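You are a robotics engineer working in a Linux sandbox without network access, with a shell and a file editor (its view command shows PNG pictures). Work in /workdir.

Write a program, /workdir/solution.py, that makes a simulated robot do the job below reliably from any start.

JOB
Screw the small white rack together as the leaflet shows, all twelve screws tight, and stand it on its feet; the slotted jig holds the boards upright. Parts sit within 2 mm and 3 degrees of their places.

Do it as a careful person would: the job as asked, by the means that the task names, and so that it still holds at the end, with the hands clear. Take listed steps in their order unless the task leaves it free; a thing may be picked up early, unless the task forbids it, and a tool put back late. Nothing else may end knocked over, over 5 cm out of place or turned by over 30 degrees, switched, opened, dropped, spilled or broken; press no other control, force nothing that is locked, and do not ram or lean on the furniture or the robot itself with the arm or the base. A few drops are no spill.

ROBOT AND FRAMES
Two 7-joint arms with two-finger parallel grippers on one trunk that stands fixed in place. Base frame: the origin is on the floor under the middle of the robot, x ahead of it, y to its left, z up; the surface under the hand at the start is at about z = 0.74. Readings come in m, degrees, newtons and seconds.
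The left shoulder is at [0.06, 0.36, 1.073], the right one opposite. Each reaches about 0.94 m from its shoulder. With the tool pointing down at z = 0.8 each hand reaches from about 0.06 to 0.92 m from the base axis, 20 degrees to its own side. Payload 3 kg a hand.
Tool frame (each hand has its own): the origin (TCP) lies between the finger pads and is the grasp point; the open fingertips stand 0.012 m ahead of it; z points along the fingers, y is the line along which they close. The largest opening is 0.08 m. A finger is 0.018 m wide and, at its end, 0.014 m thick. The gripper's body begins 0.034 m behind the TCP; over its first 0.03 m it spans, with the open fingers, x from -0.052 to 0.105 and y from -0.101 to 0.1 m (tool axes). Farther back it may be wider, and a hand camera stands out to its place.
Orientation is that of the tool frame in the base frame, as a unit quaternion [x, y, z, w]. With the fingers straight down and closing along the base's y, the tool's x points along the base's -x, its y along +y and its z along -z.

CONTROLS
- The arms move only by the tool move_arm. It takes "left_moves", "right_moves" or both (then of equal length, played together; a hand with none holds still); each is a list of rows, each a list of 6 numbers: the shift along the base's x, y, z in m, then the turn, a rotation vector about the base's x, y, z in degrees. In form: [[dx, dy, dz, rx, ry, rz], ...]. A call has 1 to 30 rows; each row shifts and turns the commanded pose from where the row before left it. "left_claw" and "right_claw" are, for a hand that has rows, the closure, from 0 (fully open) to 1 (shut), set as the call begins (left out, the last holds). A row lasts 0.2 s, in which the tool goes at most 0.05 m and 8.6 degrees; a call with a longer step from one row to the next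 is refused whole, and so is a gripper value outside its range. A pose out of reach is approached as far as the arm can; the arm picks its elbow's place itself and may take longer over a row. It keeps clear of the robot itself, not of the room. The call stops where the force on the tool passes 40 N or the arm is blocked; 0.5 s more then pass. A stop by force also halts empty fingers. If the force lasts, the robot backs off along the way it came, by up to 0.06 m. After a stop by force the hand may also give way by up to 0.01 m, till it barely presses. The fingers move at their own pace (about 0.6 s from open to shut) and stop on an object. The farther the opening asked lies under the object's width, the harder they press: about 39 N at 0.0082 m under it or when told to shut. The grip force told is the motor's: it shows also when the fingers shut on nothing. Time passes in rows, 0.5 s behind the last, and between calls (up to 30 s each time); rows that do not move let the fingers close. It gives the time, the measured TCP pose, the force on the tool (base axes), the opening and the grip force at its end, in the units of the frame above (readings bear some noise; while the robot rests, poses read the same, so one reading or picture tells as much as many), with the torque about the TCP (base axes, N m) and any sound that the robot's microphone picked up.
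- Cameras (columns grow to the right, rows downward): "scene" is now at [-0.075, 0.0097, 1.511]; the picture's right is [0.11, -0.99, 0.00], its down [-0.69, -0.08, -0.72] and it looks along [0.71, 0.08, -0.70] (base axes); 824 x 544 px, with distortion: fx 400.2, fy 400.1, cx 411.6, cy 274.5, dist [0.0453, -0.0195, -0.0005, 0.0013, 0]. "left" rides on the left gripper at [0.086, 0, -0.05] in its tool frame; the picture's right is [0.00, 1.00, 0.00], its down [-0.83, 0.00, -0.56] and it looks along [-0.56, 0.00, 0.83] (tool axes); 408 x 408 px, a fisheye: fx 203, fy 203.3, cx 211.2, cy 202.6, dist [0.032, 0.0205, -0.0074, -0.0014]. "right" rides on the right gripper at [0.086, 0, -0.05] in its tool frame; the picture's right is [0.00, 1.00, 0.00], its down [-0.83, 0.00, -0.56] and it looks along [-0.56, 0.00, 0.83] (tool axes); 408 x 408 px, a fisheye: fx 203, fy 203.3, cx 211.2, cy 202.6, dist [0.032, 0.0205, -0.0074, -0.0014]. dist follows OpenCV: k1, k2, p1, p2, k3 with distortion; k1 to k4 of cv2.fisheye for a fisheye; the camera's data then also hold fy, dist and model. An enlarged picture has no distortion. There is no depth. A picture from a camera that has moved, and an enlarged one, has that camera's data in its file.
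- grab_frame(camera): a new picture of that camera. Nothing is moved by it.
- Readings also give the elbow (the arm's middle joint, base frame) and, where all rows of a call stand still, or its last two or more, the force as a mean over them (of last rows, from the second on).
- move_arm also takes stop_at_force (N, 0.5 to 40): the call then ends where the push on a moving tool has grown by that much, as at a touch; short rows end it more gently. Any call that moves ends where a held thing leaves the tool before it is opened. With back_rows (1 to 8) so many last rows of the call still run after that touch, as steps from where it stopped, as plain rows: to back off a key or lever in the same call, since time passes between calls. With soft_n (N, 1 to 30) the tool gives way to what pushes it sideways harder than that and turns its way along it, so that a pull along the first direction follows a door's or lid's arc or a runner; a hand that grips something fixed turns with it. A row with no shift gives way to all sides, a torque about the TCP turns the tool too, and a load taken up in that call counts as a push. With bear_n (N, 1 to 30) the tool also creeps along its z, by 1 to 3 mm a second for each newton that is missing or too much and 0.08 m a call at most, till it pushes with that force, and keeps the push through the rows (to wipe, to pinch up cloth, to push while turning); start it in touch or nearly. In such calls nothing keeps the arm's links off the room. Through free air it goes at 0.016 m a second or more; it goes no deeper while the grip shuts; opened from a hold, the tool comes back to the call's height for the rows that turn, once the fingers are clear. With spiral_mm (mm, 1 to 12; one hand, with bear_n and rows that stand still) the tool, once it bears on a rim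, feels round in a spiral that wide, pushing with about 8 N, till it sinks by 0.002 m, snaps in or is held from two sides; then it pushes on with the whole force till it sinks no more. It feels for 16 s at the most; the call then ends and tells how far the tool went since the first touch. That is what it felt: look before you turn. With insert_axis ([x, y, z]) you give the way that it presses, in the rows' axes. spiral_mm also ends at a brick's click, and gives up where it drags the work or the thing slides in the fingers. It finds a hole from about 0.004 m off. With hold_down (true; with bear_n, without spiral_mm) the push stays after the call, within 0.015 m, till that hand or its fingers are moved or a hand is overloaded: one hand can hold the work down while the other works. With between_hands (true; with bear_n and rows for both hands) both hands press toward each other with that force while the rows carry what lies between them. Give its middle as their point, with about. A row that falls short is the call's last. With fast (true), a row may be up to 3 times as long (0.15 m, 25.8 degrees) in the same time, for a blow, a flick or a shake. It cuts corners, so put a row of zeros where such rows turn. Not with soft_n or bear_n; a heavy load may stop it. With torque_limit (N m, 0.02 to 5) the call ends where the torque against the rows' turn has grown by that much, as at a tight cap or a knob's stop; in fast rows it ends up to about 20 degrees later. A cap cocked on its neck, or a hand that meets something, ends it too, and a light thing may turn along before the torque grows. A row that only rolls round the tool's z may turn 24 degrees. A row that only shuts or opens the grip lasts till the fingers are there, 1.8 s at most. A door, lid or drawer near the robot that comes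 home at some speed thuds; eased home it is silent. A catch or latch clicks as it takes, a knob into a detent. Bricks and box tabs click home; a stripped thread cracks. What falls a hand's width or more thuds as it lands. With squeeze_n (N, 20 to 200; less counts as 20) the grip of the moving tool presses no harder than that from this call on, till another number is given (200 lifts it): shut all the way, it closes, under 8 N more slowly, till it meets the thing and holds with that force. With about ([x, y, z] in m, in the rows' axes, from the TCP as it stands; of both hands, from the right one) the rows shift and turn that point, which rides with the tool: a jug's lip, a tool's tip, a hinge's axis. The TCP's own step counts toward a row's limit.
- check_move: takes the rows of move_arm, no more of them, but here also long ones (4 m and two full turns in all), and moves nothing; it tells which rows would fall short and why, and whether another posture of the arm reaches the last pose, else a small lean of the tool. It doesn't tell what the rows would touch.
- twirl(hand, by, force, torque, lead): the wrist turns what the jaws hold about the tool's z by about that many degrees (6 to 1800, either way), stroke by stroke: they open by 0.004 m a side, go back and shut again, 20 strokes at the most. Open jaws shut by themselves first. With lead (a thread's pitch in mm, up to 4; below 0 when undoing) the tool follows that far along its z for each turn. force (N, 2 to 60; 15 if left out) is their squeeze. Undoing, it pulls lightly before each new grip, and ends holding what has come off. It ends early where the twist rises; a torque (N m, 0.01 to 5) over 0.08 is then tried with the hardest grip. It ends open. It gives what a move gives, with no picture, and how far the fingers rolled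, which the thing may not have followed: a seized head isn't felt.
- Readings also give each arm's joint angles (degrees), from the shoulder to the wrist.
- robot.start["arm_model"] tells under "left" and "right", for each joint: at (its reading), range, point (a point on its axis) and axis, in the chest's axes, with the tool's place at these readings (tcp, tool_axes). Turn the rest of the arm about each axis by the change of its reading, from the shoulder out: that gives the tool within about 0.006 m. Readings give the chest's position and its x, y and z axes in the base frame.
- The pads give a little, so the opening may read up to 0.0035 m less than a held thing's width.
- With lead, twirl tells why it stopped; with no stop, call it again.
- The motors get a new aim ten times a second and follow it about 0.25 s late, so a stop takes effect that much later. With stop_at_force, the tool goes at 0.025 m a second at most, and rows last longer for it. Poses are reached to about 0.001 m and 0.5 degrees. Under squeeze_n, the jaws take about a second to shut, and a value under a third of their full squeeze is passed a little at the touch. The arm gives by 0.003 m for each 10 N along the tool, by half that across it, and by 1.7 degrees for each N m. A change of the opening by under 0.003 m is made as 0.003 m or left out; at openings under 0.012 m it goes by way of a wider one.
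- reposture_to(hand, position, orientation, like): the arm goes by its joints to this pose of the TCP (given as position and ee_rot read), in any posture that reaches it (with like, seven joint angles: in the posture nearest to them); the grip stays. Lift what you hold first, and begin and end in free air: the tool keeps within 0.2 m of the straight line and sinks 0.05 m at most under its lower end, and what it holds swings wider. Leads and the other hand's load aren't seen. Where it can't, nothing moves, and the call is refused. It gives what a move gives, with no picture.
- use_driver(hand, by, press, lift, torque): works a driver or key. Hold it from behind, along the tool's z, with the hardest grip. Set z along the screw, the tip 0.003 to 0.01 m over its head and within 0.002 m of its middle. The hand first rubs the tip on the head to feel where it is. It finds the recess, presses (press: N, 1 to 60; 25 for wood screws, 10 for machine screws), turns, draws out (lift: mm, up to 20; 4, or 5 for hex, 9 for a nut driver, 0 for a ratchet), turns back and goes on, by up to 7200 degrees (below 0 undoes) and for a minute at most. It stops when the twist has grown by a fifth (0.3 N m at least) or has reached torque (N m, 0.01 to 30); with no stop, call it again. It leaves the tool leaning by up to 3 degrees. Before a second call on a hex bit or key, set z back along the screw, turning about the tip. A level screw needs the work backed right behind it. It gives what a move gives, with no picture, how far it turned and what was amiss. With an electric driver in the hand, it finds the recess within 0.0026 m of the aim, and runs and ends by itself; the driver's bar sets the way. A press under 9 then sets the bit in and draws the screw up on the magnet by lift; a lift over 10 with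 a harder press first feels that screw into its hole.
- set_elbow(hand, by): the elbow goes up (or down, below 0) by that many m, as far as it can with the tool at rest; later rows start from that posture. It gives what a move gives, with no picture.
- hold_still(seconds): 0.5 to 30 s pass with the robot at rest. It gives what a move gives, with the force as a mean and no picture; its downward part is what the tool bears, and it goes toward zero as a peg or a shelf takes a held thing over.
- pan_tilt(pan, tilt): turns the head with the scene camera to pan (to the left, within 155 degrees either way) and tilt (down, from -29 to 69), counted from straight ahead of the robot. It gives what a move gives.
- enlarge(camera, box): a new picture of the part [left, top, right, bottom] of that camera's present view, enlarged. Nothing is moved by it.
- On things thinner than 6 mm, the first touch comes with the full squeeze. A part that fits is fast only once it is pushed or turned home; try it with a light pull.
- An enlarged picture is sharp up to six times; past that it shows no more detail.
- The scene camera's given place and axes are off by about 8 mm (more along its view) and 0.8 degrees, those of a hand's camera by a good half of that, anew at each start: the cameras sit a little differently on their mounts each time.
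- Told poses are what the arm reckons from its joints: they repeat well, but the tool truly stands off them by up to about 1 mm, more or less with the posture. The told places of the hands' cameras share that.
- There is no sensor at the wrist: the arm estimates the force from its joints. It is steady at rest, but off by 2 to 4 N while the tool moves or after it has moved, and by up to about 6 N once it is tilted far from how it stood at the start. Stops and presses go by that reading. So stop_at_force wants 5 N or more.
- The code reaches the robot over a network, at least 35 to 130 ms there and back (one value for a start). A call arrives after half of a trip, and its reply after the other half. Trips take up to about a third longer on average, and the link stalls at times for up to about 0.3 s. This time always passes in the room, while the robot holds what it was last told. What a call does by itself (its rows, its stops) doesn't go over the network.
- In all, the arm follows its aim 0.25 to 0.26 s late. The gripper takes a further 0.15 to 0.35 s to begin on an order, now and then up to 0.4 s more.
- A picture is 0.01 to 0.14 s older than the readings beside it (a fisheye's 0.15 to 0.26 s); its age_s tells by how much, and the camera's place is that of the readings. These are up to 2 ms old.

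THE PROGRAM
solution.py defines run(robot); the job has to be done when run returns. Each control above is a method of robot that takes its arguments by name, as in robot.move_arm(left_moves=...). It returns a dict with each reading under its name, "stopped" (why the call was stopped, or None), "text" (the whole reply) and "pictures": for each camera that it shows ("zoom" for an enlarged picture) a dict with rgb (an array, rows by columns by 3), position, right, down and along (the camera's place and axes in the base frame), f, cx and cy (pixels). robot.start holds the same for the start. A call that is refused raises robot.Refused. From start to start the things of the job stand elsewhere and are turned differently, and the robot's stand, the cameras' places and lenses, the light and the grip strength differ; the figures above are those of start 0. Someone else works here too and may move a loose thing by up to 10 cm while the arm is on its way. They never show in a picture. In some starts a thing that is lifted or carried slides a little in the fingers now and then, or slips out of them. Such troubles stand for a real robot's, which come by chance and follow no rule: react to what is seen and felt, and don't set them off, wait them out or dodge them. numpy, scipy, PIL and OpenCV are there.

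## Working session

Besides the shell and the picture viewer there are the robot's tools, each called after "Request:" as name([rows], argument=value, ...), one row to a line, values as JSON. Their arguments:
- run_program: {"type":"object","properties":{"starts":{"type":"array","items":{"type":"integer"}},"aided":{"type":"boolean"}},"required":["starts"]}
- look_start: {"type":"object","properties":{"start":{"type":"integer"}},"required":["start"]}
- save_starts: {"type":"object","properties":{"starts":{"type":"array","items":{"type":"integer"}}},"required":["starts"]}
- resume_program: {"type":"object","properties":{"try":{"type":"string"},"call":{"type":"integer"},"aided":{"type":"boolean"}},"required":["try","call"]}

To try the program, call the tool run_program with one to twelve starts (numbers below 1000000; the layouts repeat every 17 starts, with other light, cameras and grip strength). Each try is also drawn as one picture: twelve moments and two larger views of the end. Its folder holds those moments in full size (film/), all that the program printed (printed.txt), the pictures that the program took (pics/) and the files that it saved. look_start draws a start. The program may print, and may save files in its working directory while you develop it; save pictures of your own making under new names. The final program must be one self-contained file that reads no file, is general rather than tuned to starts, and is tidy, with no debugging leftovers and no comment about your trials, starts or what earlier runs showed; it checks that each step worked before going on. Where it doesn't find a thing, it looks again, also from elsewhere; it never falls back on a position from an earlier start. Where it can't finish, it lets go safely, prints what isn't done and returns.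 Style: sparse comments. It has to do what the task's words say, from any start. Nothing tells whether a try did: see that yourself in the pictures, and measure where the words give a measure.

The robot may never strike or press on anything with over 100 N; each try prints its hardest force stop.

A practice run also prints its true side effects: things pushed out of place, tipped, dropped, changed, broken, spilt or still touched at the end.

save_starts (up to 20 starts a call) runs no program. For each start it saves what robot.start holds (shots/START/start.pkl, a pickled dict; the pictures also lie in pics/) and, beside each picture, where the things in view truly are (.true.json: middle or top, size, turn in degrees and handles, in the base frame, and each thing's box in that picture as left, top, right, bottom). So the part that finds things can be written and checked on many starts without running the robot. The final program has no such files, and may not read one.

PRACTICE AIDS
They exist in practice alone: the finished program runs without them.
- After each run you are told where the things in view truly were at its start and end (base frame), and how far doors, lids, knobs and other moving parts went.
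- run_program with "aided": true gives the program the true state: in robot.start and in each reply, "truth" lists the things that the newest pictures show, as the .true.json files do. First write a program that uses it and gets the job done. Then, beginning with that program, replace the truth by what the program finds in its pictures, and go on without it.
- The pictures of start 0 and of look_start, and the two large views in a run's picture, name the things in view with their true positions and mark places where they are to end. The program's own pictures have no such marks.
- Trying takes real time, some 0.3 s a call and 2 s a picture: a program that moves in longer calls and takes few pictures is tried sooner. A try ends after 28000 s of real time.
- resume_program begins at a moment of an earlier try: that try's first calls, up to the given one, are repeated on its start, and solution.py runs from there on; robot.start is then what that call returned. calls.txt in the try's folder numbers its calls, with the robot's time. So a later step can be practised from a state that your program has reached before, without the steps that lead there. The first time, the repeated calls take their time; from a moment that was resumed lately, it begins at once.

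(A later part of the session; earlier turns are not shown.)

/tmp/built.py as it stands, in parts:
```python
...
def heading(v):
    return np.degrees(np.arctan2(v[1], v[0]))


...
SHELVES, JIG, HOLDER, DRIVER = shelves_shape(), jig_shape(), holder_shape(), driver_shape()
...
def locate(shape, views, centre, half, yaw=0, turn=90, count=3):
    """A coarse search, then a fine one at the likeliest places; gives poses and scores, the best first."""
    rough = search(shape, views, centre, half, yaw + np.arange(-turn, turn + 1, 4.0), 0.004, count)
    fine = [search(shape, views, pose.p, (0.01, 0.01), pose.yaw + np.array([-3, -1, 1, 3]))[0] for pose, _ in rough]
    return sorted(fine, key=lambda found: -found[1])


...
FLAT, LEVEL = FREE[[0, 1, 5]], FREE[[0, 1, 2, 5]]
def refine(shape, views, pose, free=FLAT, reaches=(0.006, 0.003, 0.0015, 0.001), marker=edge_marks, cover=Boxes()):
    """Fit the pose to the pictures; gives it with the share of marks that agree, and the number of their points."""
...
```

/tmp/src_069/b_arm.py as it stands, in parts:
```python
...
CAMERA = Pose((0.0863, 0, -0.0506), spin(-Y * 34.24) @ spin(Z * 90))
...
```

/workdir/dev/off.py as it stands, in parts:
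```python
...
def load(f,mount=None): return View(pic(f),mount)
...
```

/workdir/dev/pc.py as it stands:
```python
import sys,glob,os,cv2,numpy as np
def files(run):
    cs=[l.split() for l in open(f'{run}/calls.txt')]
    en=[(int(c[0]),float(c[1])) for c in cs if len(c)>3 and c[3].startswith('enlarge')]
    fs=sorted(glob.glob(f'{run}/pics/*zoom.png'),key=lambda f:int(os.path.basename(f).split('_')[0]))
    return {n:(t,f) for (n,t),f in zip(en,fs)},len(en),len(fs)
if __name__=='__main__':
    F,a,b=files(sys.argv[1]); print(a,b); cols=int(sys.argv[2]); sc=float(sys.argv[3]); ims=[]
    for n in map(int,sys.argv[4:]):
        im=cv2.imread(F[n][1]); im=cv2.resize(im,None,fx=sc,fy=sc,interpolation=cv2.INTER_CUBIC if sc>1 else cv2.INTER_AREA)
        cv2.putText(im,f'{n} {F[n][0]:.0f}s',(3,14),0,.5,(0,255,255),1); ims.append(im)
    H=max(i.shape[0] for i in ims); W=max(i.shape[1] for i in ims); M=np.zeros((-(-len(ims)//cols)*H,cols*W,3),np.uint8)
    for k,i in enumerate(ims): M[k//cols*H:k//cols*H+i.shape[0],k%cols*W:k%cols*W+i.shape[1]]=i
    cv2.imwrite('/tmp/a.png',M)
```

```bash
cd /workdir && cat > /tmp/t1.py <<'E'
exec(open('/workdir/dev/off.py').read())
sys.path.insert(0,'/workdir/dev'); from pc import files
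F,_,_=files('/workdir/runs/069_start160')
last=None
for n in sorted(F):
    try: v=load(F[n][1],CAMERA); t=v.tool
    except Exception as e: continue
    if t.p[1]<-0.2 and t.p[2]>1.05 and t.p[0]>0.7 and 0.5<t.R[0,2]<0.8:
        print(n,F[n][0],t.p,round(heading(-t.R[:,0])),t.R[:,2])
E
OMP_NUM_THREADS=1 python3 /tmp/t1.py; cat src/b_arm.py
```

```text
258 349.3 [ 0.8303 -0.3001  1.1137] 2 [ 0.5713  0.0193 -0.8205]
259 349.4 [ 0.8302 -0.3001  1.114 ] 2 [ 0.5716  0.0192 -0.8203]
276 377.9 [ 0.8318 -0.2968  1.1149] 2 [ 0.5717  0.0228 -0.8202]
704 860.7 [ 0.8436 -0.6686  1.1037] -10 [ 0.5087 -0.0857 -0.8567]
705 860.8 [ 0.8436 -0.6687  1.1037] -10 [ 0.5087 -0.0857 -0.8567]
706 860.8 [ 0.8436 -0.6687  1.1036] -10 [ 0.5086 -0.0858 -0.8567]
707 860.9 [ 0.8436 -0.6687  1.1036] -10 [ 0.5086 -0.0858 -0.8567]
785 1007.8 [ 0.8333 -0.2971  1.1136] 2 [ 0.5722  0.0245 -0.8197]
786 1007.9 [ 0.8333 -0.2968  1.1136] 2 [ 0.5722  0.0244 -0.8198]
945 1212.8 [ 0.8312 -0.2965  1.1138] 2 [ 0.5775  0.0294 -0.8159]
954 1224.7 [ 0.833  -0.2976  1.1146] 3 [ 0.5732  0.023  -0.8191]
955 1224.9 [ 0.8331 -0.2975  1.1146] 3 [ 0.5732  0.023  -0.8191]
1262 1641.5 [ 0.8437 -0.6387  1.1045] -9 [ 0.5021 -0.0812 -0.861 ]
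1263 1641.6 [ 0.8437 -0.6387  1.1044] -9 [ 0.5019 -0.0813 -0.8611]
1264 1641.7 [ 0.8437 -0.6387  1.1044] -9 [ 0.5019 -0.0813 -0.8611]
1265 1641.7 [ 0.8437 -0.6386  1.1044] -9 [ 0.5019 -0.0813 -0.8611]
1324 1756.0 [ 0.8321 -0.3427  1.1153] 1 [ 0.574   0.0083 -0.8188]
1325 1756.2 [ 0.832  -0.3427  1.1152] 1 [ 0.5738  0.0083 -0.8189]
1331 1763.3 [ 0.8328 -0.343   1.1143] 1 [ 0.5759  0.0068 -0.8175]
1332 1763.4 [ 0.8328 -0.343   1.1143] 1 [ 0.5759  0.0068 -0.8175]
1336 1768.9 [ 0.8325 -0.3435  1.1132] 1 [ 0.5672  0.0024 -0.8236]
1337 1769.0 [ 0.8326 -0.3434  1.1131] 1 [ 0.5671  0.0025 -0.8236]
1341 1774.4 [ 0.8318 -0.3443  1.1136] 1 [ 0.5692 -0.0011 -0.8222]
1342 1774.6 [ 0.8318 -0.344   1.1137] 1 [ 0.5694 -0.0012 -0.8221]


# ---------------------------------------------------------------- the arms

JOINT_RANGE = np.array([[-164, 164], [-99, 99], [-164, 164], [38, 174], [-164, 164], [-33, 179], [-209, 119.0]])
UPPER_ARM, FOREARM, WRIST = np.array([[0.0825, 0, 0.316], [-0.0825, 0, 0.384], [-0.088, 0, 0.207]])
FINGERTIP = 0.012
SHUT, OPEN = 0.0015, 0.08
CAMERA = Pose((0.0863, 0, -0.0506), spin(-Y * 34.24) @ spin(Z * 90))
HAND = Boxes([(-0.022, 0.022), (-0.104, 0.104), (-0.07, -0.0355)],
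             [(-0.029, 0.029), (-0.104, 0.104), (-0.15, -0.07)],
             [(-0.053, -0.02), (-0.018, 0.018), (-0.084, -0.044)],
             [(0.02, 0.085), (-0.009, 0.009), (-0.1, -0.068)],
             [(-0.046, 0.046), (-0.046, 0.046), (-0.3, -0.11)]
             ) + Boxes([(-0.0135, 0.0135), (-0.0135, 0.0135), (-0.026, -0.004)]).at(CAMERA)
FINGER = Boxes([(-0.009, 0.009), (0, 0.0148), (-0.006, FINGERTIP)],
               [(-0.01, 0.01), (0, 0.02), (-0.016, -0.006)],
               [(-0.0105, 0.0105), (0, 0.026), (-0.034, -0.016)])


def fingers(width):
    middles = FINGER.c + Y * width / 2
    return Boxes.of(middles, FINGER.R, FINGER.h) + Boxes.of(middles * [1, -1, 1], FINGER.R, FINGER.h)


def reach_down(R):
    """How far the fingers reach below the TCP in this attitude."""
    return -fingers(0).at(Pose(R=R)).corners()[:, 2].min()


def turn_z(angle):
    c, s, zero = np.cos(angle), np.sin(angle), np.zeros_like(angle)
    return np.stack([c, -s, zero, s, c, zero, zero, zero, zero + 1], -1).reshape(np.shape(angle) + (3, 3))


def turn_y(angle):
    c, s, zero = np.cos(angle), np.sin(angle), np.zeros_like(angle)
    return np.stack([c, zero, s, zero, zero + 1, zero, -s, zero, c], -1).reshape(np.shape(angle) + (3, 3))


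class Linkage:
    """Kinematics of one arm; sign is +1 for the right one."""

    def __init__(self, sign):
        self.sign = sign
        self.shoulder = np.array([0.06, -0.36 * sign, 1.073])

    def frames(self, joints):
        q, s = np.radians(joints), self.sign
        upper = turn_z(s * q[0]) @ turn_y(q[1]) @ turn_z(s * q[2])
        fore = upper @ turn_y(q[3])
        last = fore @ turn_z(s * q[4]) @ turn_y(q[5])
        elbow = self.shoulder + upper @ UPPER_ARM
        wrist = elbow + fore @ FOREARM
        return (Pose(wrist, fore), Pose(wrist, fore @ turn_z(s * q[4])), Pose(wrist, last),
                Pose(wrist + last @ WRIST, last @ turn_z(s * q[6])))

    def boxes(self, joints):
        fore, tube, last, _ = self.frames(joints)
        side = sorted(self.sign * np.array([-0.06, 0.125]))
        return (Boxes([(-0.06, 0.15), (-0.08, 0.08), (-0.45, -0.22)]).at(fore)
                + Boxes([(-0.058, 0.058), side, (-0.24, 0.04)], [(-0.04, 0.04), side, (0.04, 0.055)]).at(tube)
                + Boxes([(-0.09, 0.05), (-0.05, 0.05), (-0.05, 0.055)]).at(last))

    def postures(self, pose, margin=4):
        """All joint sets that reach the pose, one for each step of the last joint."""
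        s, q7 = self.sign, np.radians(np.arange(-208, 119, 1.0))
        last = pose.R @ turn_z(-s * q7)
        back = np.einsum('nij,ni->nj', last, self.shoulder - pose.p + last @ WRIST)
        a, b = np.linalg.norm(UPPER_ARM), np.linalg.norm(FOREARM)
        cosine = ((back * back).sum(1) - a * a - b * b) / (2 * a * b)
        q4 = np.arccos(np.clip(cosine, -1, 1)) + np.arcsin(UPPER_ARM[0] / a) - np.arcsin(FOREARM[0] / b)
        seen = -FOREARM - turn_y(-q4) @ UPPER_ARM
        share = seen[:, 2] / np.hypot(back[:, 0], back[:, 2])
        good = (abs(cosine) < 1) & (abs(share) < 1)
        q7, last, back, q4, seen, share = (v[good] for v in (q7, last, back, q4, seen, share))
        found = []
        for branch in (1, -1):
            q6 = np.arctan2(-back[:, 0], back[:, 2]) + branch * np.arccos(share)
            u = np.einsum('nij,nj->ni', turn_y(q6), back)
            q5 = np.arctan2(seen[:, 1], seen[:, 0]) - np.arctan2(u[:, 1], u[:, 0])
            upper = last @ turn_y(-q6) @ turn_z(-q5) @ turn_y(-q4)
            for e in (1, -1):
                found.append(np.c_[s * np.arctan2(e * upper[:, 1, 2], e * upper[:, 0, 2]),
                                   e * np.arccos(np.clip(upper[:, 2, 2], -1, 1)),
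                                   s * np.arctan2(e * upper[:, 2, 1], -e * upper[:, 2, 0]), q4, s * q5, q6, q7])
        joints = np.degrees(np.vstack(found))
        joints[:, :6] = wrap(joints[:, :6])
        return joints[((joints > JOINT_RANGE[:, 0] + margin) & (joints < JOINT_RANGE[:, 1] - margin)).all(1)]

    def easy(self, pose, margin=4):
        """The posture with the elbow up and the wrist unflipped, or None."""
        joints = self.postures(pose, margin)
        # With the upper arm upright, the first joint can stand in for the third.
        twist = np.radians(joints[:, 2])
        upright = (abs(joints[:, 1] * np.sin(twist)) < 0.6) & (abs(joints[:, 1]) < 5)
        joints[upright, :3] = np.c_[wrap(joints[:, 0] + joints[:, 2]), joints[:, 1] * np.cos(twist), 0 * twist][upright]
        joints = joints[(abs(joints[:, 4]) < 75) & (abs(joints[:, 2]) < 50) & (abs(joints[:, 0]) < 75)]
        return joints[(joints[:, 2] ** 2 + 0.1 * joints[:, 4] ** 2).argmin()] if len(joints) else None

    def roomy(self, pose):
        """Postures far from the joints' limits and from a straight wrist, the best first."""
        joints = self.postures(pose)
        slack = np.minimum(joints - JOINT_RANGE[:, 0], JOINT_RANGE[:, 1] - joints)
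        cost = ((np.maximum(30 - slack, 0) ** 2).sum(1) + np.maximum(30 - joints[:, 5], 0) ** 2
                + 0.1 * joints[:, 2] ** 2 + 0.05 * joints[:, 0] ** 2)
        return joints[cost.argsort()]

    def nearest(self, pose, start):
        joints = self.postures(pose, 1)
        return joints[((joints - start) ** 2).sum(1).argmin()] if len(joints) else None


class Arm:
    def __init__(self, bench, side):
        self.bench, self.side = bench, side
        self.links = Linkage(1 if side == 'right' else -1)
        self.mount = self.given = CAMERA
        self.held, self.grip, self.held_width, self.taken = None, Pose(), 0.0, Pose()
        self.offset = np.zeros(3)
        self.aim = self.told

    def reading(self, name):
        return self.bench.state[f'{self.side}_{name}']

    @property
    def told(self):
        return Pose(self.offset + self.reading('position'), Rotation.from_quat(self.reading('ee_rot')).as_matrix())

    @property
    def joints(self):
        return np.array(self.reading('joint angles'))

    @property
    def flipped(self):
        return abs(self.joints[4]) > 85 or abs(self.joints[2]) > 60

    @property
    def width(self):
        return self.reading('grip_width')

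    @property
    def force(self):
        return np.array(self.reading('ft_force'))

    def hand(self, pose, width=None, load=True):
        load = self.held.shape.solid.at(self.grip) if self.held and load else Boxes()
        return (HAND + fingers(self.width if width is None else width) + load).at(pose)

    def carrying(self, pose):
        """The tool pose that puts the held thing at a pose."""
        return pose @ self.grip.inverse()

    def check_hold(self):
        """Keep the held thing's pose up to date; one that has slipped out is taken to have dropped straight down."""
        thing = self.held
        if thing:
            thing.pose = self.told @ self.grip
            if self.width < 0.55 * self.held_width:
                self.held, thing.pose = None, Pose(thing.pose.p, self.taken.R).at_height(self.taken.p[2])
                raise Lost(f'the {thing.shape.name} slipped from the {self.side} hand')

    def hold(self, thing, tool):
        self.held, self.grip, self.held_width, self.taken = thing, tool.inverse() @ thing.pose, self.width, thing.pose

    def take(self, thing, width):
        """Shut the fingers on a thing that is so wide."""
        opening = self.width
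        for rest in (1, 5):
            self.move(width=0, rest=rest, squeeze_n=200)
            if -0.004 < self.width - width < 0.002:
                return self.hold(thing, self.told)
        missed = Trouble(f'the fingers missed the {thing.shape.name} (opening {self.width * 1000:.1f} mm)')
        self.move(width=opening, rest=5)
        self.back_off(-self.aim.R[:, 2] * 0.05, step=0.012)
        raise missed

    def release(self, width):
        self.check_hold()
        self.held = None
        self.move(width=width)

    def body(self):
        return self.hand(self.told) + self.links.boxes(self.joints)

    def move(self, *poses, width=None, step=0.045, turn=8.0, rest=0, about=(0, 0, 0), feel=False, **options):
        """Go through the poses. With `feel`, a stop is told instead of raised."""
        path = [self.aim]
        for pose in poses:
            path += path[-1].toward(pose, step, turn, about)
        rows = [[*map(float, b.p - a.p), *map(float, spin_of(b.R @ a.R.T))] for a, b in zip(path, path[1:])]
        rows += [[0.0] * 6] * max(rest, 0 if rows else 1)
        if width is not None:
            options[f'{self.side}_claw'] = float(np.clip(1 - width / OPEN, 0, 1))
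        for first in range(0, len(rows), 30):
            stopped = self.bench.call('move_arm', **{f'{self.side}_moves': rows[first:first + 30]}, **options)['stopped']
            self.aim = self.told if stopped or 'bear_n' in options else path[min(first + 30, len(path) - 1)]
            self.check_hold()
            if stopped:
                if feel:
                    return stopped
                raise Bump(stopped)
        distance, angle = self.aim.apart(self.told)
        if not feel and (distance > 0.012 or angle > 5):
            self.aim = self.told
            raise Bump(f'the {self.side} arm fell short by {distance * 1000:.0f} mm, {angle:.0f} degrees')
        return None

    def settle(self, goal, about=(0, 0, 0), tries=2):
        """Close in on a pose by the steady camera data; the arm goes in steps of 1 mm and half a degree."""
        for attempt in range(tries):
            now = self.exact()
            twist = whole_steps(spin_of(goal.R @ now.R.T), 0.5)
            shift = whole_steps(goal(about) - now.turned(spin(twist))(about), 0.001)
            blocked = attempt and self.aim.apart(now)[0] > 0.005
            if blocked or not twist.any() and not shift.any():
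                return
            self.move(self.aim.turned(spin(twist)) + shift, step=0.01, rest=2)

    def back_off(self, shift, **options):
        """Leave a contact, where the commanded pose has run ahead of the tool."""
        self.move(self.aim + shift, feel=True, **options)
        self.aim = self.told

    def raise_elbow(self):
        """A wrist that straightens flips over unless the elbow is up."""
        easy = self.links.easy(self.aim)
        if easy is not None and abs(self.joints - easy)[[2, 4]].min() > 10:
            self.bench.call('set_elbow', hand=self.side, by=0.3)
            self.bench.note('elbow', self.joints, easy, (self.told.p - self.aim.p) * 1e3)
            self.check_hold()

    def reposture(self, pose, joints):
        reply = self.bench.call('reposture_to', hand=self.side, position=(pose.p - self.offset).tolist(),
                                orientation=Rotation.from_matrix(pose.R).as_quat().tolist(), like=joints.tolist())
        self.aim = self.told
        self.check_hold()
        if reply['stopped']:
            raise Bump(reply['stopped'])

    def look(self, points, pad=8):
        """An enlarged picture of the hand camera that takes in the points."""
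        lens = self.bench.lens[self.side]
        local = (self.told @ self.mount).local(np.reshape(points, (-1, 3)))
        radius = np.hypot(local[:, 0], local[:, 1]) + 1e-9
        angle = np.minimum(np.arctan2(radius, local[:, 2]), 1.2)
        angle *= 1 + sum(k * angle ** (2 * n + 2) for n, k in enumerate(lens['dist']))
        pixels = np.array([lens['cx'], lens['cy']]) + lens['f'] * local[:, :2] * (angle / radius)[:, None]
        view = View(self.bench.enlarge(self.side, pixels, pad), self.mount, self.given)
        self.offset = view.offset = view.tool.p - self.reading('position')
        return view

    def place_camera(self, views):
        """Tell the camera's given place on the hand from the readings' own offset, by views in many attitudes."""
        rows = np.vstack([np.c_[view.tool.R, X, Y] for view in views] + [0.25 * np.eye(5)[3:]])
        fit = np.linalg.lstsq(rows, np.concatenate([view.offset for view in views] + [(0, 0)]), rcond=None)[0]
        self.bench.note('camera', fit * 1e3)
        if np.linalg.norm(shift := fit[:3]) > 0.0007:
            for view in views:
                view.tool -= view.tool.R @ shift
            self.given, self.mount, self.offset = self.given + shift, self.mount + shift, np.r_[fit[3:], 0]
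            self.aim = self.told

    def exact(self):
        """The tool's pose by the camera's data, which are steadier than the readings."""
        return self.look(self.told(Z * FINGERTIP)).tool
```

```bash
cd /workdir && python3 dev/pc.py runs/069_start160 4 0.85 785 786 954 955 1324 1325 1331 1332; grep -n "DRIVER\b\|DRIVER_HOLE\|^HOLDER\|HAND_DRIVER" src/d_shapes.py; sed -n '/^HOLDER/,/^SCREW/p' src/d_shapes.py | head -40
```

```text
503 503
11:DRIVER_HOLE = np.array([0.093, 0.045, PLATE])
12:HAND_DRIVER = Boxes([(0.088, 0.098), (-0.05, -0.04), (STAND, 0.1)], [(0.08, 0.107), (-0.058, -0.032), (0.095, 0.12)],
107:                 {'orange': rectangle(DRIVER_HOLE[0] + around, DRIVER_HOLE[1] + around, 0.17)}, holes, 0.00225)
121:SHELVES, JIG, HOLDER, DRIVER = shelves_shape(), jig_shape(), holder_shape(), driver_shape()
```

View /tmp/a.png

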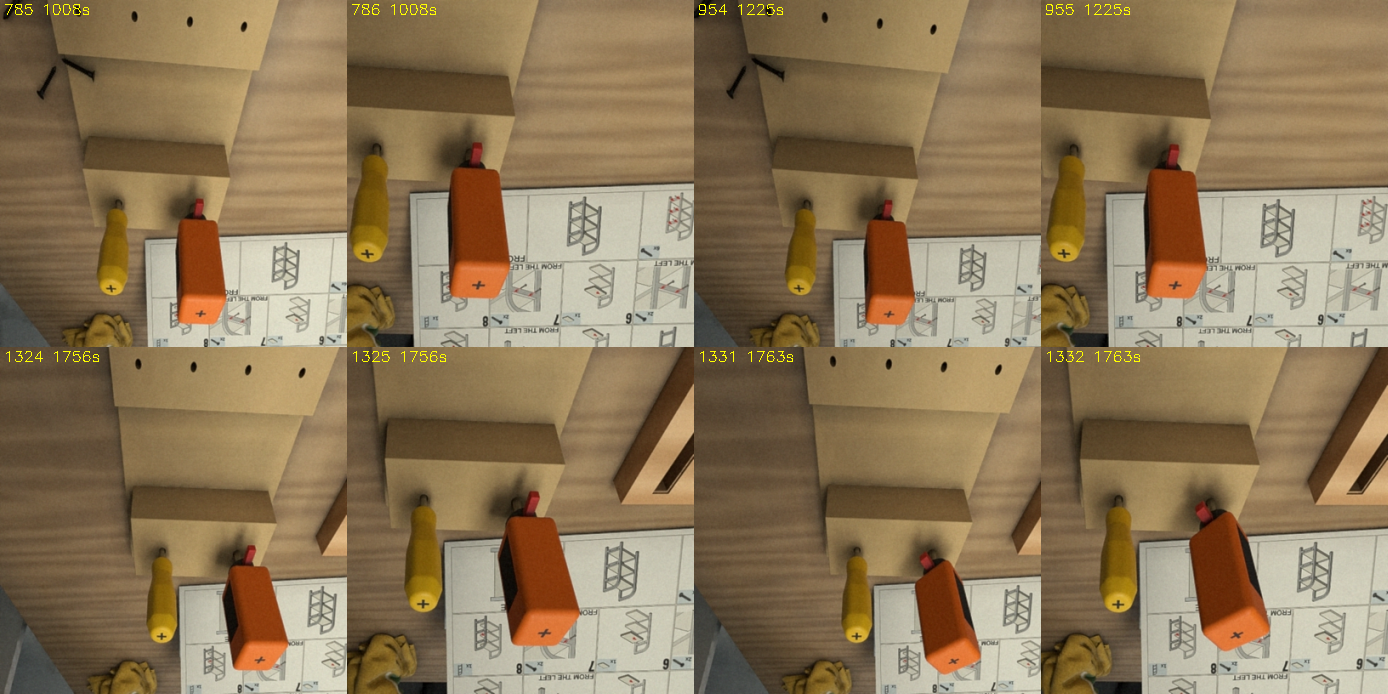

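```bash
cd /workdir && cat src/e_find.py && sed -n 92,121p src/d_shapes.py && grep -n "def drag" -A16 src/h_parts.py
```

```text
# ---------------------------------------------------------------- finding and measuring

def cue_map(kind, views, points):
    """How clearly each point of a plane shows an edge (as a doubled angle), a stripe, a spot or orange."""
    pitch = np.linalg.norm(points[0, 1] - points[0, 0])
    total, count = np.zeros(points.shape[:2] + (2,), np.float32), np.zeros(points.shape[:2], np.float32)
    for view in views:
        plan, seen = view.plan(points), view.sees(points, 6)
        if kind == 'edge':
            plan = cv2.GaussianBlur(plan, (0, 0), 0.7)
            gx, gy = (cv2.Sobel(plan, cv2.CV_32F, *order, scale=1 / 8) for order in ((1, 0), (0, 1)))
            xx, yy, xy = (gx * gx).sum(2), (gy * gy).sum(2), (gx * gy).sum(2)
            total += np.dstack([xx - yy, 2 * xy]) * (seen / (xx + yy + 0.07 ** 2))[..., None]
        elif kind == 'orange':
            total[..., 0] += np.clip((plan[..., 0] - plan[..., 1] - 0.45) / 0.15, 0, 1) * seen
        else:
            window = np.ones((2 * int((0.007 if kind == 'spot' else 0.017) / pitch) + 1,) * 2, np.uint8)
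            if kind == 'light':
                relief = cv2.morphologyEx(plan[..., 2], cv2.MORPH_TOPHAT, window)
            else:
                relief = cv2.morphologyEx(plan.mean(2), cv2.MORPH_BLACKHAT, window)
            total[..., 0] += np.minimum(relief / 0.4, 1) * seen
        count += seen
    return total / np.maximum(count, 1)[..., None]


def stencil(kind, lines, side):
    """The pattern that lines (in pixels from the middle) leave on a cue map, less its surroundings."""
    image = np.zeros((2 * side + 1, 2 * side + 1, 2), np.float32)
    for a, b in lines:
        length = np.linalg.norm(b - a)
        x, y = np.round(np.linspace(a, b, 1 + int(2 * length))[:, :2] + side).astype(int).T
        value = -level(2 * heading(b - a)) if kind == 'edge' else X
        np.add.at(image, (y, x), value[:2] * length / len(x))
    blur = {'edge': 3.5, 'spot': 3.5, 'orange': 30}.get(kind, 7)
    return cv2.GaussianBlur(image, (0, 0), 0.8) - 0.8 * cv2.GaussianBlur(image, (0, 0), blur)


def search(shape, views, centre, half, yaws, pitch=0.002, count=1):
    """The best flat poses, with their scores, of a shape whose origin is near `centre`, at that height."""
    side = int(np.linalg.norm(shape.outline[:, :2, :2], axis=2).max() / pitch) + 12
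    layers = []
    for kind, lines in shape.cues:
        weight = pitch / np.linalg.norm(lines[:, 1] - lines[:, 0], axis=1).sum() / len(shape.cues)
        for z in np.unique(lines[:, 0, 2]):
            points = grid(Pose(centre + Z * z), np.add(half, side * pitch), pitch)
            layers.append((kind, lines[lines[:, 0, 2] == z] / pitch, cue_map(kind, views, points) * weight))
    best = turns = None
    for yaw in yaws:
        score = sum(cv2.matchTemplate(np.float32(cues), stencil(kind, lines @ spin(Z * yaw).T, side), cv2.TM_CCORR)
                    for kind, lines, cues in layers)
        if best is None:
            best, turns = score, np.full(score.shape, float(yaw))
        turns[score > best] = yaw
        best = np.maximum(best, score)
    found = []
    for _ in range(count):
        row, column = np.unravel_index(best.argmax(), best.shape)
        x, y = centre[:2] + (np.array([column, row]) - (np.array(best.shape[::-1]) - 1) / 2) * pitch
        found.append((Pose.flat(x, y, centre[2], turns[row, column]), float(best[row, column])))
        cv2.circle(best, (int(column), int(row)), int(0.06 / pitch), -1, -1)
    return found


def locate(shape, views, centre, half, yaw=0, turn=90, count=3):
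    """A coarse search, then a fine one at the likeliest places; gives poses and scores, the best first."""
    rough = search(shape, views, centre, half, yaw + np.arange(-turn, turn + 1, 4.0), 0.004, count)
    fine = [search(shape, views, pose.p, (0.01, 0.01), pose.yaw + np.array([-3, -1, 1, 3]))[0] for pose, _ in rough]
    return sorted(fine, key=lambda found: -found[1])


def identify_frame(views, pose):
    """Which frame has its holes at the pose, and its pose the right way round."""
    def likeness(choice):
        rail = choice[0].cues[1][1]
        points = np.linspace(rail[:, 0], rail[:, 1], 200).reshape(-1, 3)
        points = choice[1](points[points[:, 0] > 0.14])
        tones = [view.sample(view.project(points[view.sees(points)])[None])[0, :, 2]
                 for view in views if view.sees(points).any()]
        return np.mean(np.concatenate(tones)) if tones else 0.0

    return max(itertools.product(FRAMES, (pose, pose.turned(spin(Z * 180)))), key=likeness)


def edge_marks(view, shape, pose, reach, cover=Boxes(), spacing=0.004):
    """Points of the shape's visible edges, with the edge found beside each in the picture."""
    eye = pose.local(view.pose.p)
    points, ways = [], []
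    for a, b, *normals in shape.edges:
        if max(unit(eye - (a + b) / 2) @ normal for normal in normals) > 0.03:
            count = max(1, int(np.linalg.norm(b - a) / spacing))
            points.append(a + (b - a) * (np.arange(count)[:, None] + 0.5) / count)
            ways.append(np.tile(unit(b - a), (count, 1)))
    return trace(view, pose, np.vstack(points), np.vstack(ways), reach, shape.solid.at(pose) + cover) if points else None


def trace(view, pose, points, ways, reach, cover, dark=False):
    """Find the edges that run along `ways` beside the points; with `dark`, those that are dark on one given side."""
    keep = view.sees(pose(points), 5) & ~cover.hide(view.pose.p, pose(points))
    if not keep.any():
        return None
    points, ways = points[keep], ways[keep]
    pixels, scale = view.project(pose(points)), view.scale(pose(points))
    along = unit(view.project(pose(points + ways * 1e-3)) - pixels)
    across = along[:, ::-1] * [-1, 1]
    span = np.maximum(reach * scale, 2.5)
    offsets = np.linspace(-1.25, 1.25, 41) * span[:, None]
    line = pixels[:, None] + offsets[..., None] * across[:, None]
    half = np.maximum(span / 16, 0.8)[:, None, None] * across[:, None]
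    slope = sum(view.sample(line + side + half) - view.sample(line + side - half)
                for side in (along[:, None] * k for k in (-2, -1, 0, 1, 2))) / 5
    slope = np.maximum(slope.mean(2), 0) if dark else np.linalg.norm(slope, axis=2)
    peak = 1 + (slope * np.exp(-0.7 * (offsets / span[:, None]) ** 2))[:, 1:-1].argmax(1)
    rows = np.arange(len(peak))
    left, top, right = (slope[rows, peak + k] for k in (-1, 0, 1))
    shift = offsets[rows, peak] + span / 16 * np.clip((right - left) / (4 * top - 2 * left - 2 * right + 1e-9), -1, 1)
    weight = np.clip(top / 0.2, 0, 1) * (top > 0.05)
    return points, pixels + shift[:, None] * across, across / scale[:, None], weight


def find_hole(view, pose, radius, reach):
    """The pixel of the middle of a dark disc near the origin of a pose, on its xy plane, or None."""
    pitch = radius / 8
    points = grid(pose, reach + 2 * radius, pitch)
    if not view.sees(pose(np.array([[1, 0, 0], [-1, 0, 0], [0, 1, 0], [0, -1, 0]]) * radius * 1.3)).all():
        return None
    plan = view.plan(points).mean(2)
    y, x = np.mgrid[-14:15, -14:15]
    distance = np.hypot(x, y)
    inner, outer = distance < 7.5, (distance > 9) & (distance < 13)
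    match = cv2.matchTemplate(plan, np.float32(outer / outer.sum() - inner / inner.sum()), cv2.TM_CCORR)
    _, contrast, _, place = cv2.minMaxLoc(match)
    if contrast < 0.3:
        return None
    middle = np.array(place) + 14.0
    light = np.exp(plan)
    angles = np.linspace(0, 2 * np.pi, 40, endpoint=False)
    spokes, radii = np.c_[np.cos(angles), np.sin(angles)], np.linspace(4, 12, 33)
    for _ in range(2):
        profile = view.sample(middle + spokes[:, None] * radii[:, None], light)
        slope = np.maximum(np.diff(profile, axis=1), 0) ** 2 + 1e-9
        rim = slope @ (radii[1:] + radii[:-1]) / 2 / slope.sum(1)
        circle = least_squares(lambda v: spokes @ v[:2] + v[2] - rim, [0, 0, 8], loss='cauchy', f_scale=0.3)
        middle = middle + circle.x[:2]
    if abs(circle.x[2] - 8) > 2 or np.median(abs(circle.fun)) > 0.6:
        return None
    return view.project(pose([*((middle - (np.array(plan.shape) - 1) / 2) * pitch), 0]))


def hole_marks(view, shape, pose, reach, cover=Boxes()):
    """Like edge_marks, two marks for each hole that shows."""
    marks = []
    for hole in shape.holes[~cover.hide(view.pose.p, pose(shape.holes))]:
        pixel = find_hole(view, pose @ Pose(hole), shape.radius, reach)
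        if pixel is not None:
            marks += [(hole, pixel, axis / view.scale(pose(hole)), 1.0) for axis in np.eye(2)]
    return tuple(map(np.array, zip(*marks))) if marks else None


def misfit(view, marks, pose):
    points, pixels, across, _ = marks
    return ((view.project(pose(points)) - pixels) * across).sum(1)


def freedom(pose, shifts=(), turns=()):
    """Unit steps of a pose along and about directions of the base frame."""
    return np.array([np.r_[way @ pose.R * 1e-3, 0, 0, 0] for way in shifts]
                    + [np.r_[0, 0, 0, way @ pose.R * 0.5] for way in turns])


FREE = np.diag([1e-3] * 3 + [0.5] * 3)
FLAT, LEVEL = FREE[[0, 1, 5]], FREE[[0, 1, 2, 5]]


def refine(shape, views, pose, free=FLAT, reaches=(0.006, 0.003, 0.0015, 0.001), marker=edge_marks, cover=Boxes()):
    """Fit the pose to the pictures; gives it with the share of marks that agree, and the number of their points."""
    share, agreed = 0.0, 0
    for reach in reaches:
        seen = [(view, marks) for view in views if (marks := marker(view, shape, pose, reach, cover))]
        if not seen:
            return pose, 0.0, 0
        weight = np.concatenate([marks[3] for _, marks in seen])

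        def errors(change):
            moved = pose.nudged(change @ free)
            return np.r_[np.concatenate([misfit(view, marks, moved) for view, marks in seen]) * weight / reach,
                         change * 2e-5 / reach]

        fit = least_squares(errors, np.zeros(len(free)), loss='cauchy', f_scale=0.25, max_nfev=12)
        pose = pose.nudged(fit.x @ free)
        good = (weight > 0) & (abs(fit.fun[:len(weight)]) < 0.5 * weight)
        share, agreed = good.mean(), len(np.unique(np.vstack([marks[0] for _, marks in seen])[good], axis=0))
    return pose, share, agreed
    """Origin in the middle of the top, slots along x."""
    solid = Boxes([(-0.06, 0.06), (-0.135, 0.135), (-JIG_HEIGHT, 0)])
    slots = np.vstack([rectangle((-0.049, 0.049), (y - 0.0085, y + 0.0085)) for y in (-PITCH, 0, PITCH)])
    shade = np.vstack([line((-0.045, y), (0.045, y)) for y in (-PITCH, 0, PITCH)])
    outline = np.vstack([rectangle((-0.06, 0.06), (-0.135, 0.135)), slots])
    return Shape('jig', solid, outline, outline, {'dark': shade})


def holder_shape():
    """Origin on the table under the middle, x toward the drivers."""
    block, stand = [(-0.1375, -0.0025), (-0.09, 0.09)], [(0.061, 0.125), (-0.08, 0.08)]
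    solid = Boxes([(-0.145, 0.145), (-0.09, 0.09), (0, PLATE)], [*block, (PLATE, BLOCK)], [*stand, (PLATE, STAND)])
    holes = [(-0.07 + 0.045 * i, 0.045 * j, BLOCK) for i in (-1, 0, 1) for j in (-1.5, -0.5, 0.5, 1.5)]
    around = np.array([-0.005, 0.005])
    return Shape('holder', solid, np.vstack([rectangle(*block, BLOCK), rectangle(*stand, STAND)]), solid.edges(),
                 {'orange': rectangle(DRIVER_HOLE[0] + around, DRIVER_HOLE[1] + around, 0.17)}, holes, 0.00225)


def driver_shape():
    """The electric driver, origin at the tip of its bit, z toward the handle."""
    body = Boxes([(-0.021, 0.021), (-0.021, 0.021), (0.112, 0.22)])
    way_bar = Boxes([(-0.033, 0.022), (-0.008, 0.008), (0.094, 0.111)])
    solid = body + way_bar + Boxes([(-0.017, 0.017)] * 2 + [(0.084, 0.112)], [(-0.004, 0.004)] * 2 + [(0, 0.084)])
    return Shape('driver', solid, rectangle((-0.021, 0.021), (-0.021, 0.021), 0.22), body.edges(),
                 {'orange': rectangle((-0.012, 0.012), (-0.012, 0.012), 0.22)})


FRAMES = frame_shape('first frame', -1), frame_shape('second frame', 1)
BOARD, BOARDS = board_shape('board', [0]), board_shape('boards', [-0.05, 0, 0.05])
SHELVES, JIG, HOLDER, DRIVER = shelves_shape(), jig_shape(), holder_shape(), driver_shape()
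90:    def drag(self, arm, first, *poses):
91-        """Press the open fingertips on a thing's top at the first pose, and drag it through the others."""
92-        self.travel(arm, first + Z * 0.025, OPEN)
93-        arm.raise_elbow()
94-        arm.move(first + Z * 0.004, step=0.008)
95-        arm.move(rest=5, bear_n=26, **DOWN)
96-        for pose in poses:
97-            arm.move(pose, step=0.008, turn=1.5, bear_n=26, **DOWN)
98-        arm.back_off(Z * 0.04)
99-
100:    def drag_jig(self, goal):
101-        arm, jig = self.left, self.jig
102-        for tilt, back, yaw in ((15, 0.01, 0), (22, 0.01, 0), (30, 0.01, 0), (30, 0.025, -15), (38, 0.035, -20)):
103-            R = attitude(yaw, tilt)
104-            first, last = (pose @ Pose((-back, 0, reach_down(R)), R) for pose in (jig.pose, goal))
105-            if self.room(arm, [first + Z * 0.025, first, *first.toward(last, 0.03, 5)], self.others(jig), OPEN) > 0.002:
106-                return self.drag(arm, first, last)
107-        raise Trouble('the jig is out of reach')
108-
109-    def fetch_jig(self):
110-        jig, goal = self.jig, self.work_place
111-        for attempt in range(7):
112-            self.sight(self.left, jig, FROM_ABOVE, FLAT, OPEN, moved=self.jig_home is not None)
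113-            self.jig_home = self.jig_home or jig.pose
114-            distance, angle = jig.pose.apart(goal)
115-            if distance < 0.01 + 0.002 * attempt and angle < 4 + attempt:
116-                return self.park(self.left)
```

```bash
cd /workdir && python3 - <<'E'
import sys; sys.path.insert(0,'dev'); from pc import files
F,_,_=files('runs/069_start160')
print([(n,F[n][0]) for n in F if 1600<F[n][0]<1700])
print([(n,F[n][0]) for n in F if 780<F[n][0]<840])
E
python3 dev/pc.py runs/069_start160 4 0.85 1237 1238 1239 1240 1242 1243 1244 1245 1247 1248 1249 1250 2>&1 | tail -1
```

```text
[(1227, 1601.4), (1228, 1601.5), (1229, 1601.5), (1230, 1601.6), (1232, 1603.4), (1233, 1603.5), (1234, 1603.5), (1235, 1603.6), (1237, 1625.1), (1238, 1625.2), (1239, 1625.2), (1240, 1625.3), (1242, 1627.5), (1243, 1627.5), (1244, 1627.6), (1245, 1627.7), (1247, 1631.1), (1248, 1631.2), (1249, 1631.2), (1250, 1631.3), (1252, 1635.8), (1253, 1635.8), (1254, 1635.8), (1255, 1635.9), (1257, 1638.1), (1258, 1638.2), (1259, 1638.2), (1260, 1638.3), (1262, 1641.5), (1263, 1641.6), (1264, 1641.7), (1265, 1641.7), (1268, 1677.7), (1270, 1679.9)]
[(633, 787.1), (635, 789.2), (646, 808.0), (647, 808.0), (648, 808.2), (654, 815.7), (655, 815.8), (656, 815.8), (657, 815.9), (659, 817.8), (660, 817.9), (661, 818.0), (662, 818.0), (664, 819.6), (665, 819.7), (666, 819.7), (667, 819.8), (669, 821.8), (670, 821.9), (671, 821.9), (672, 821.9), (674, 823.8), (675, 823.8), (676, 823.9), (677, 823.9)]
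503 503
```

```bash
cd /workdir && python3 dev/pc.py runs/069_start160 5 0.72 1237 1238 1239 1240 1242 1243 1244 1245 1247 1248 1249 1250 1252 1253 1254 1255 1257 1258 1259 1260 2>&1 | tail -1
```

```text
503 503
```

View /tmp/a.png

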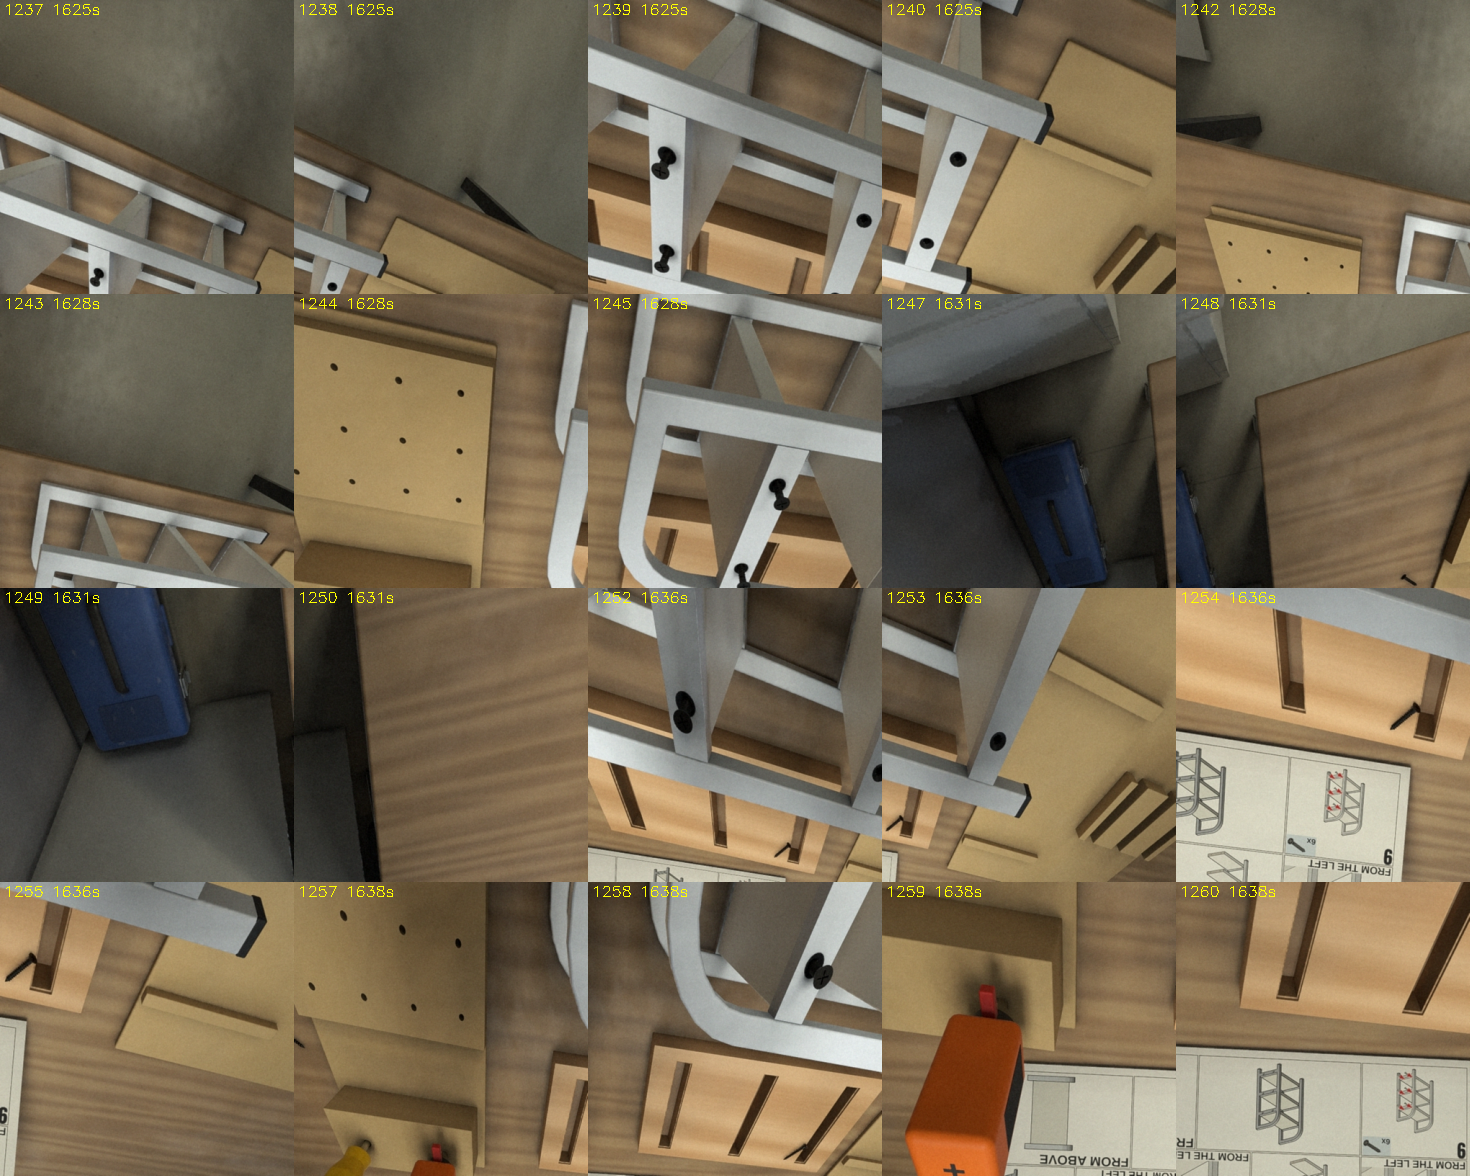

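```bash
cd /workdir && cat > /tmp/t2.py <<'E'
exec(open('/workdir/dev/off.py').read())
sys.path.insert(0,'/workdir/dev'); from pc import files
F,_,_=files('/workdir/runs/069_start160')
scan=[load(F[n][1],CAMERA) for n in F if 1299<=n<=1322]
top=0.7415
h=locate(HOLDER,scan,np.array([0.83,-0.3,top]),(0.13,0.13),0,20)
for p,s in h: print(p.p,p.yaw,s)
H=h[0][0]
for name,views in (('scan',scan),('past',[load(F[1324][1],CAMERA)]),('past ok',[load(F[954][1],CAMERA)]),('scan before',[load(F[n][1],CAMERA) for n in F if 1212<=n<=1235])):
  for dy in (0,-0.055,-0.045,-0.032,-0.02,0.045):
    fitted,share,count=refine(HOLDER,views,H+Y*dy,LEVEL if 'scan' in name else FLAT,(0.008,0.003,0.0015,0.001))
    f2,s2,c2=refine(HOLDER,views,fitted,LEVEL if 'scan' in name else FLAT,(0.003,0.002),hole_marks)
    print(name,dy,'edges',fitted.p,round(fitted.yaw,1),round(share,2),count,'holes',f2.p,round(s2,2),c2)
E
OMP_NUM_THREADS=1 python3 /tmp/t2.py
```

```text
[ 0.832  -0.294   0.7415] 3.0000000000000004 0.3355196416378021
[ 0.898  -0.18    0.7415] -15.000000000000002 0.2819509506225586
[ 0.88   -0.254   0.7415] 3.0000000000000004 0.2792694568634033
scan 0 edges [ 0.8371 -0.2968  0.7324] -1.0 0.5 710 holes [ 0.8372 -0.2969  0.7319] 0.92 12
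scan -0.055 edges [ 0.8358 -0.3455  0.7339] -0.2 0.23 510 holes [ 0.8364 -0.3419  0.7318] 0.92 9
scan -0.045 edges [ 0.8363 -0.3355  0.7328] -0.9 0.27 523 holes [ 0.8364 -0.3419  0.7318] 0.92 9
scan -0.032 edges [ 0.8366 -0.3196  0.7327] -1.0 0.29 538 holes [ 0.84   -0.3202  0.7318] 0.83 1
scan -0.02 edges [ 0.8364 -0.3013  0.7336] -0.6 0.31 577 holes [ 0.8372 -0.2969  0.7319] 0.92 12
scan 0.045 edges [ 0.8365 -0.246   0.7344] -0.1 0.19 443 holes [ 0.838  -0.2517  0.7318] 0.95 9
past 0 edges [ 0.8352 -0.2955  0.7415] -1.1 0.3 87 holes [ 0.8368 -0.2975  0.7415] 0.75 4
past -0.055 edges [ 0.8348 -0.3403  0.7415] -0.5 0.19 53 holes [ 0.836  -0.3419  0.7415] 1.0 3
past -0.045 edges [ 0.8349 -0.3338  0.7415] -0.6 0.18 50 holes [ 0.8349 -0.3338  0.7415] 0.0 0
past -0.032 edges [ 0.8351 -0.3198  0.7415] -0.7 0.25 70 holes [ 0.8351 -0.3198  0.7415] 0.0 0
past -0.02 edges [ 0.8351 -0.299   0.7415] -1.1 0.38 111 holes [ 0.8368 -0.2975  0.7415] 0.75 4
past 0.045 edges [ 0.8365 -0.2473  0.7415] -1.7 0.21 65 holes [ 0.8377 -0.2528  0.7415] 1.0 3
past ok 0 edges [ 0.8335 -0.2934  0.7415] -1.2 0.34 94 holes [ 0.8355 -0.2961  0.7415] 0.75 4
past ok -0.055 edges [ 0.8326 -0.3412  0.7415] -1.2 0.21 61 holes [ 0.8347 -0.3404  0.7415] 0.83 3
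past ok -0.045 edges [ 0.8328 -0.3316  0.7415] -1.1 0.21 58 holes [ 0.8328 -0.3316  0.7415] 0.0 0
past ok -0.032 edges [ 0.833  -0.319   0.7415] -1.2 0.22 62 holes [ 0.833  -0.319   0.7415] 0.0 0
past ok -0.02 edges [ 0.8334 -0.2978  0.7415] -1.1 0.41 115 holes [ 0.8355 -0.2961  0.7415] 0.75 4
past ok 0.045 edges [ 0.8349 -0.2503  0.7415] -1.7 0.18 54 holes [ 0.8362 -0.2513  0.7415] 1.0 3
scan before 0 edges [ 0.8357 -0.2949  0.7323] -1.2 0.51 727 holes [ 0.8358 -0.295   0.7321] 0.97 12
scan before -0.055 edges [ 0.8349 -0.3501  0.7332] -0.1 0.25 473 holes [ 0.8349 -0.3501  0.7332] 0.0 0
scan before -0.045 edges [ 0.8348 -0.3383  0.7332] -0.5 0.27 515 holes [ 0.8349 -0.34    0.7321] 0.97 9
scan before -0.032 edges [ 0.8346 -0.3235  0.7334] -1.0 0.33 587 holes [ 0.8366 -0.3206  0.7129] 0.83 2
scan before -0.02 edges [ 0.8349 -0.312   0.7333] -1.0 0.33 600 holes [ 0.8349 -0.312   0.7333] 0.0 0
scan before 0.045 edges [ 0.8361 -0.2447  0.7333] -1.0 0.28 475 holes [ 0.8368 -0.25    0.7322] 0.99 9
```

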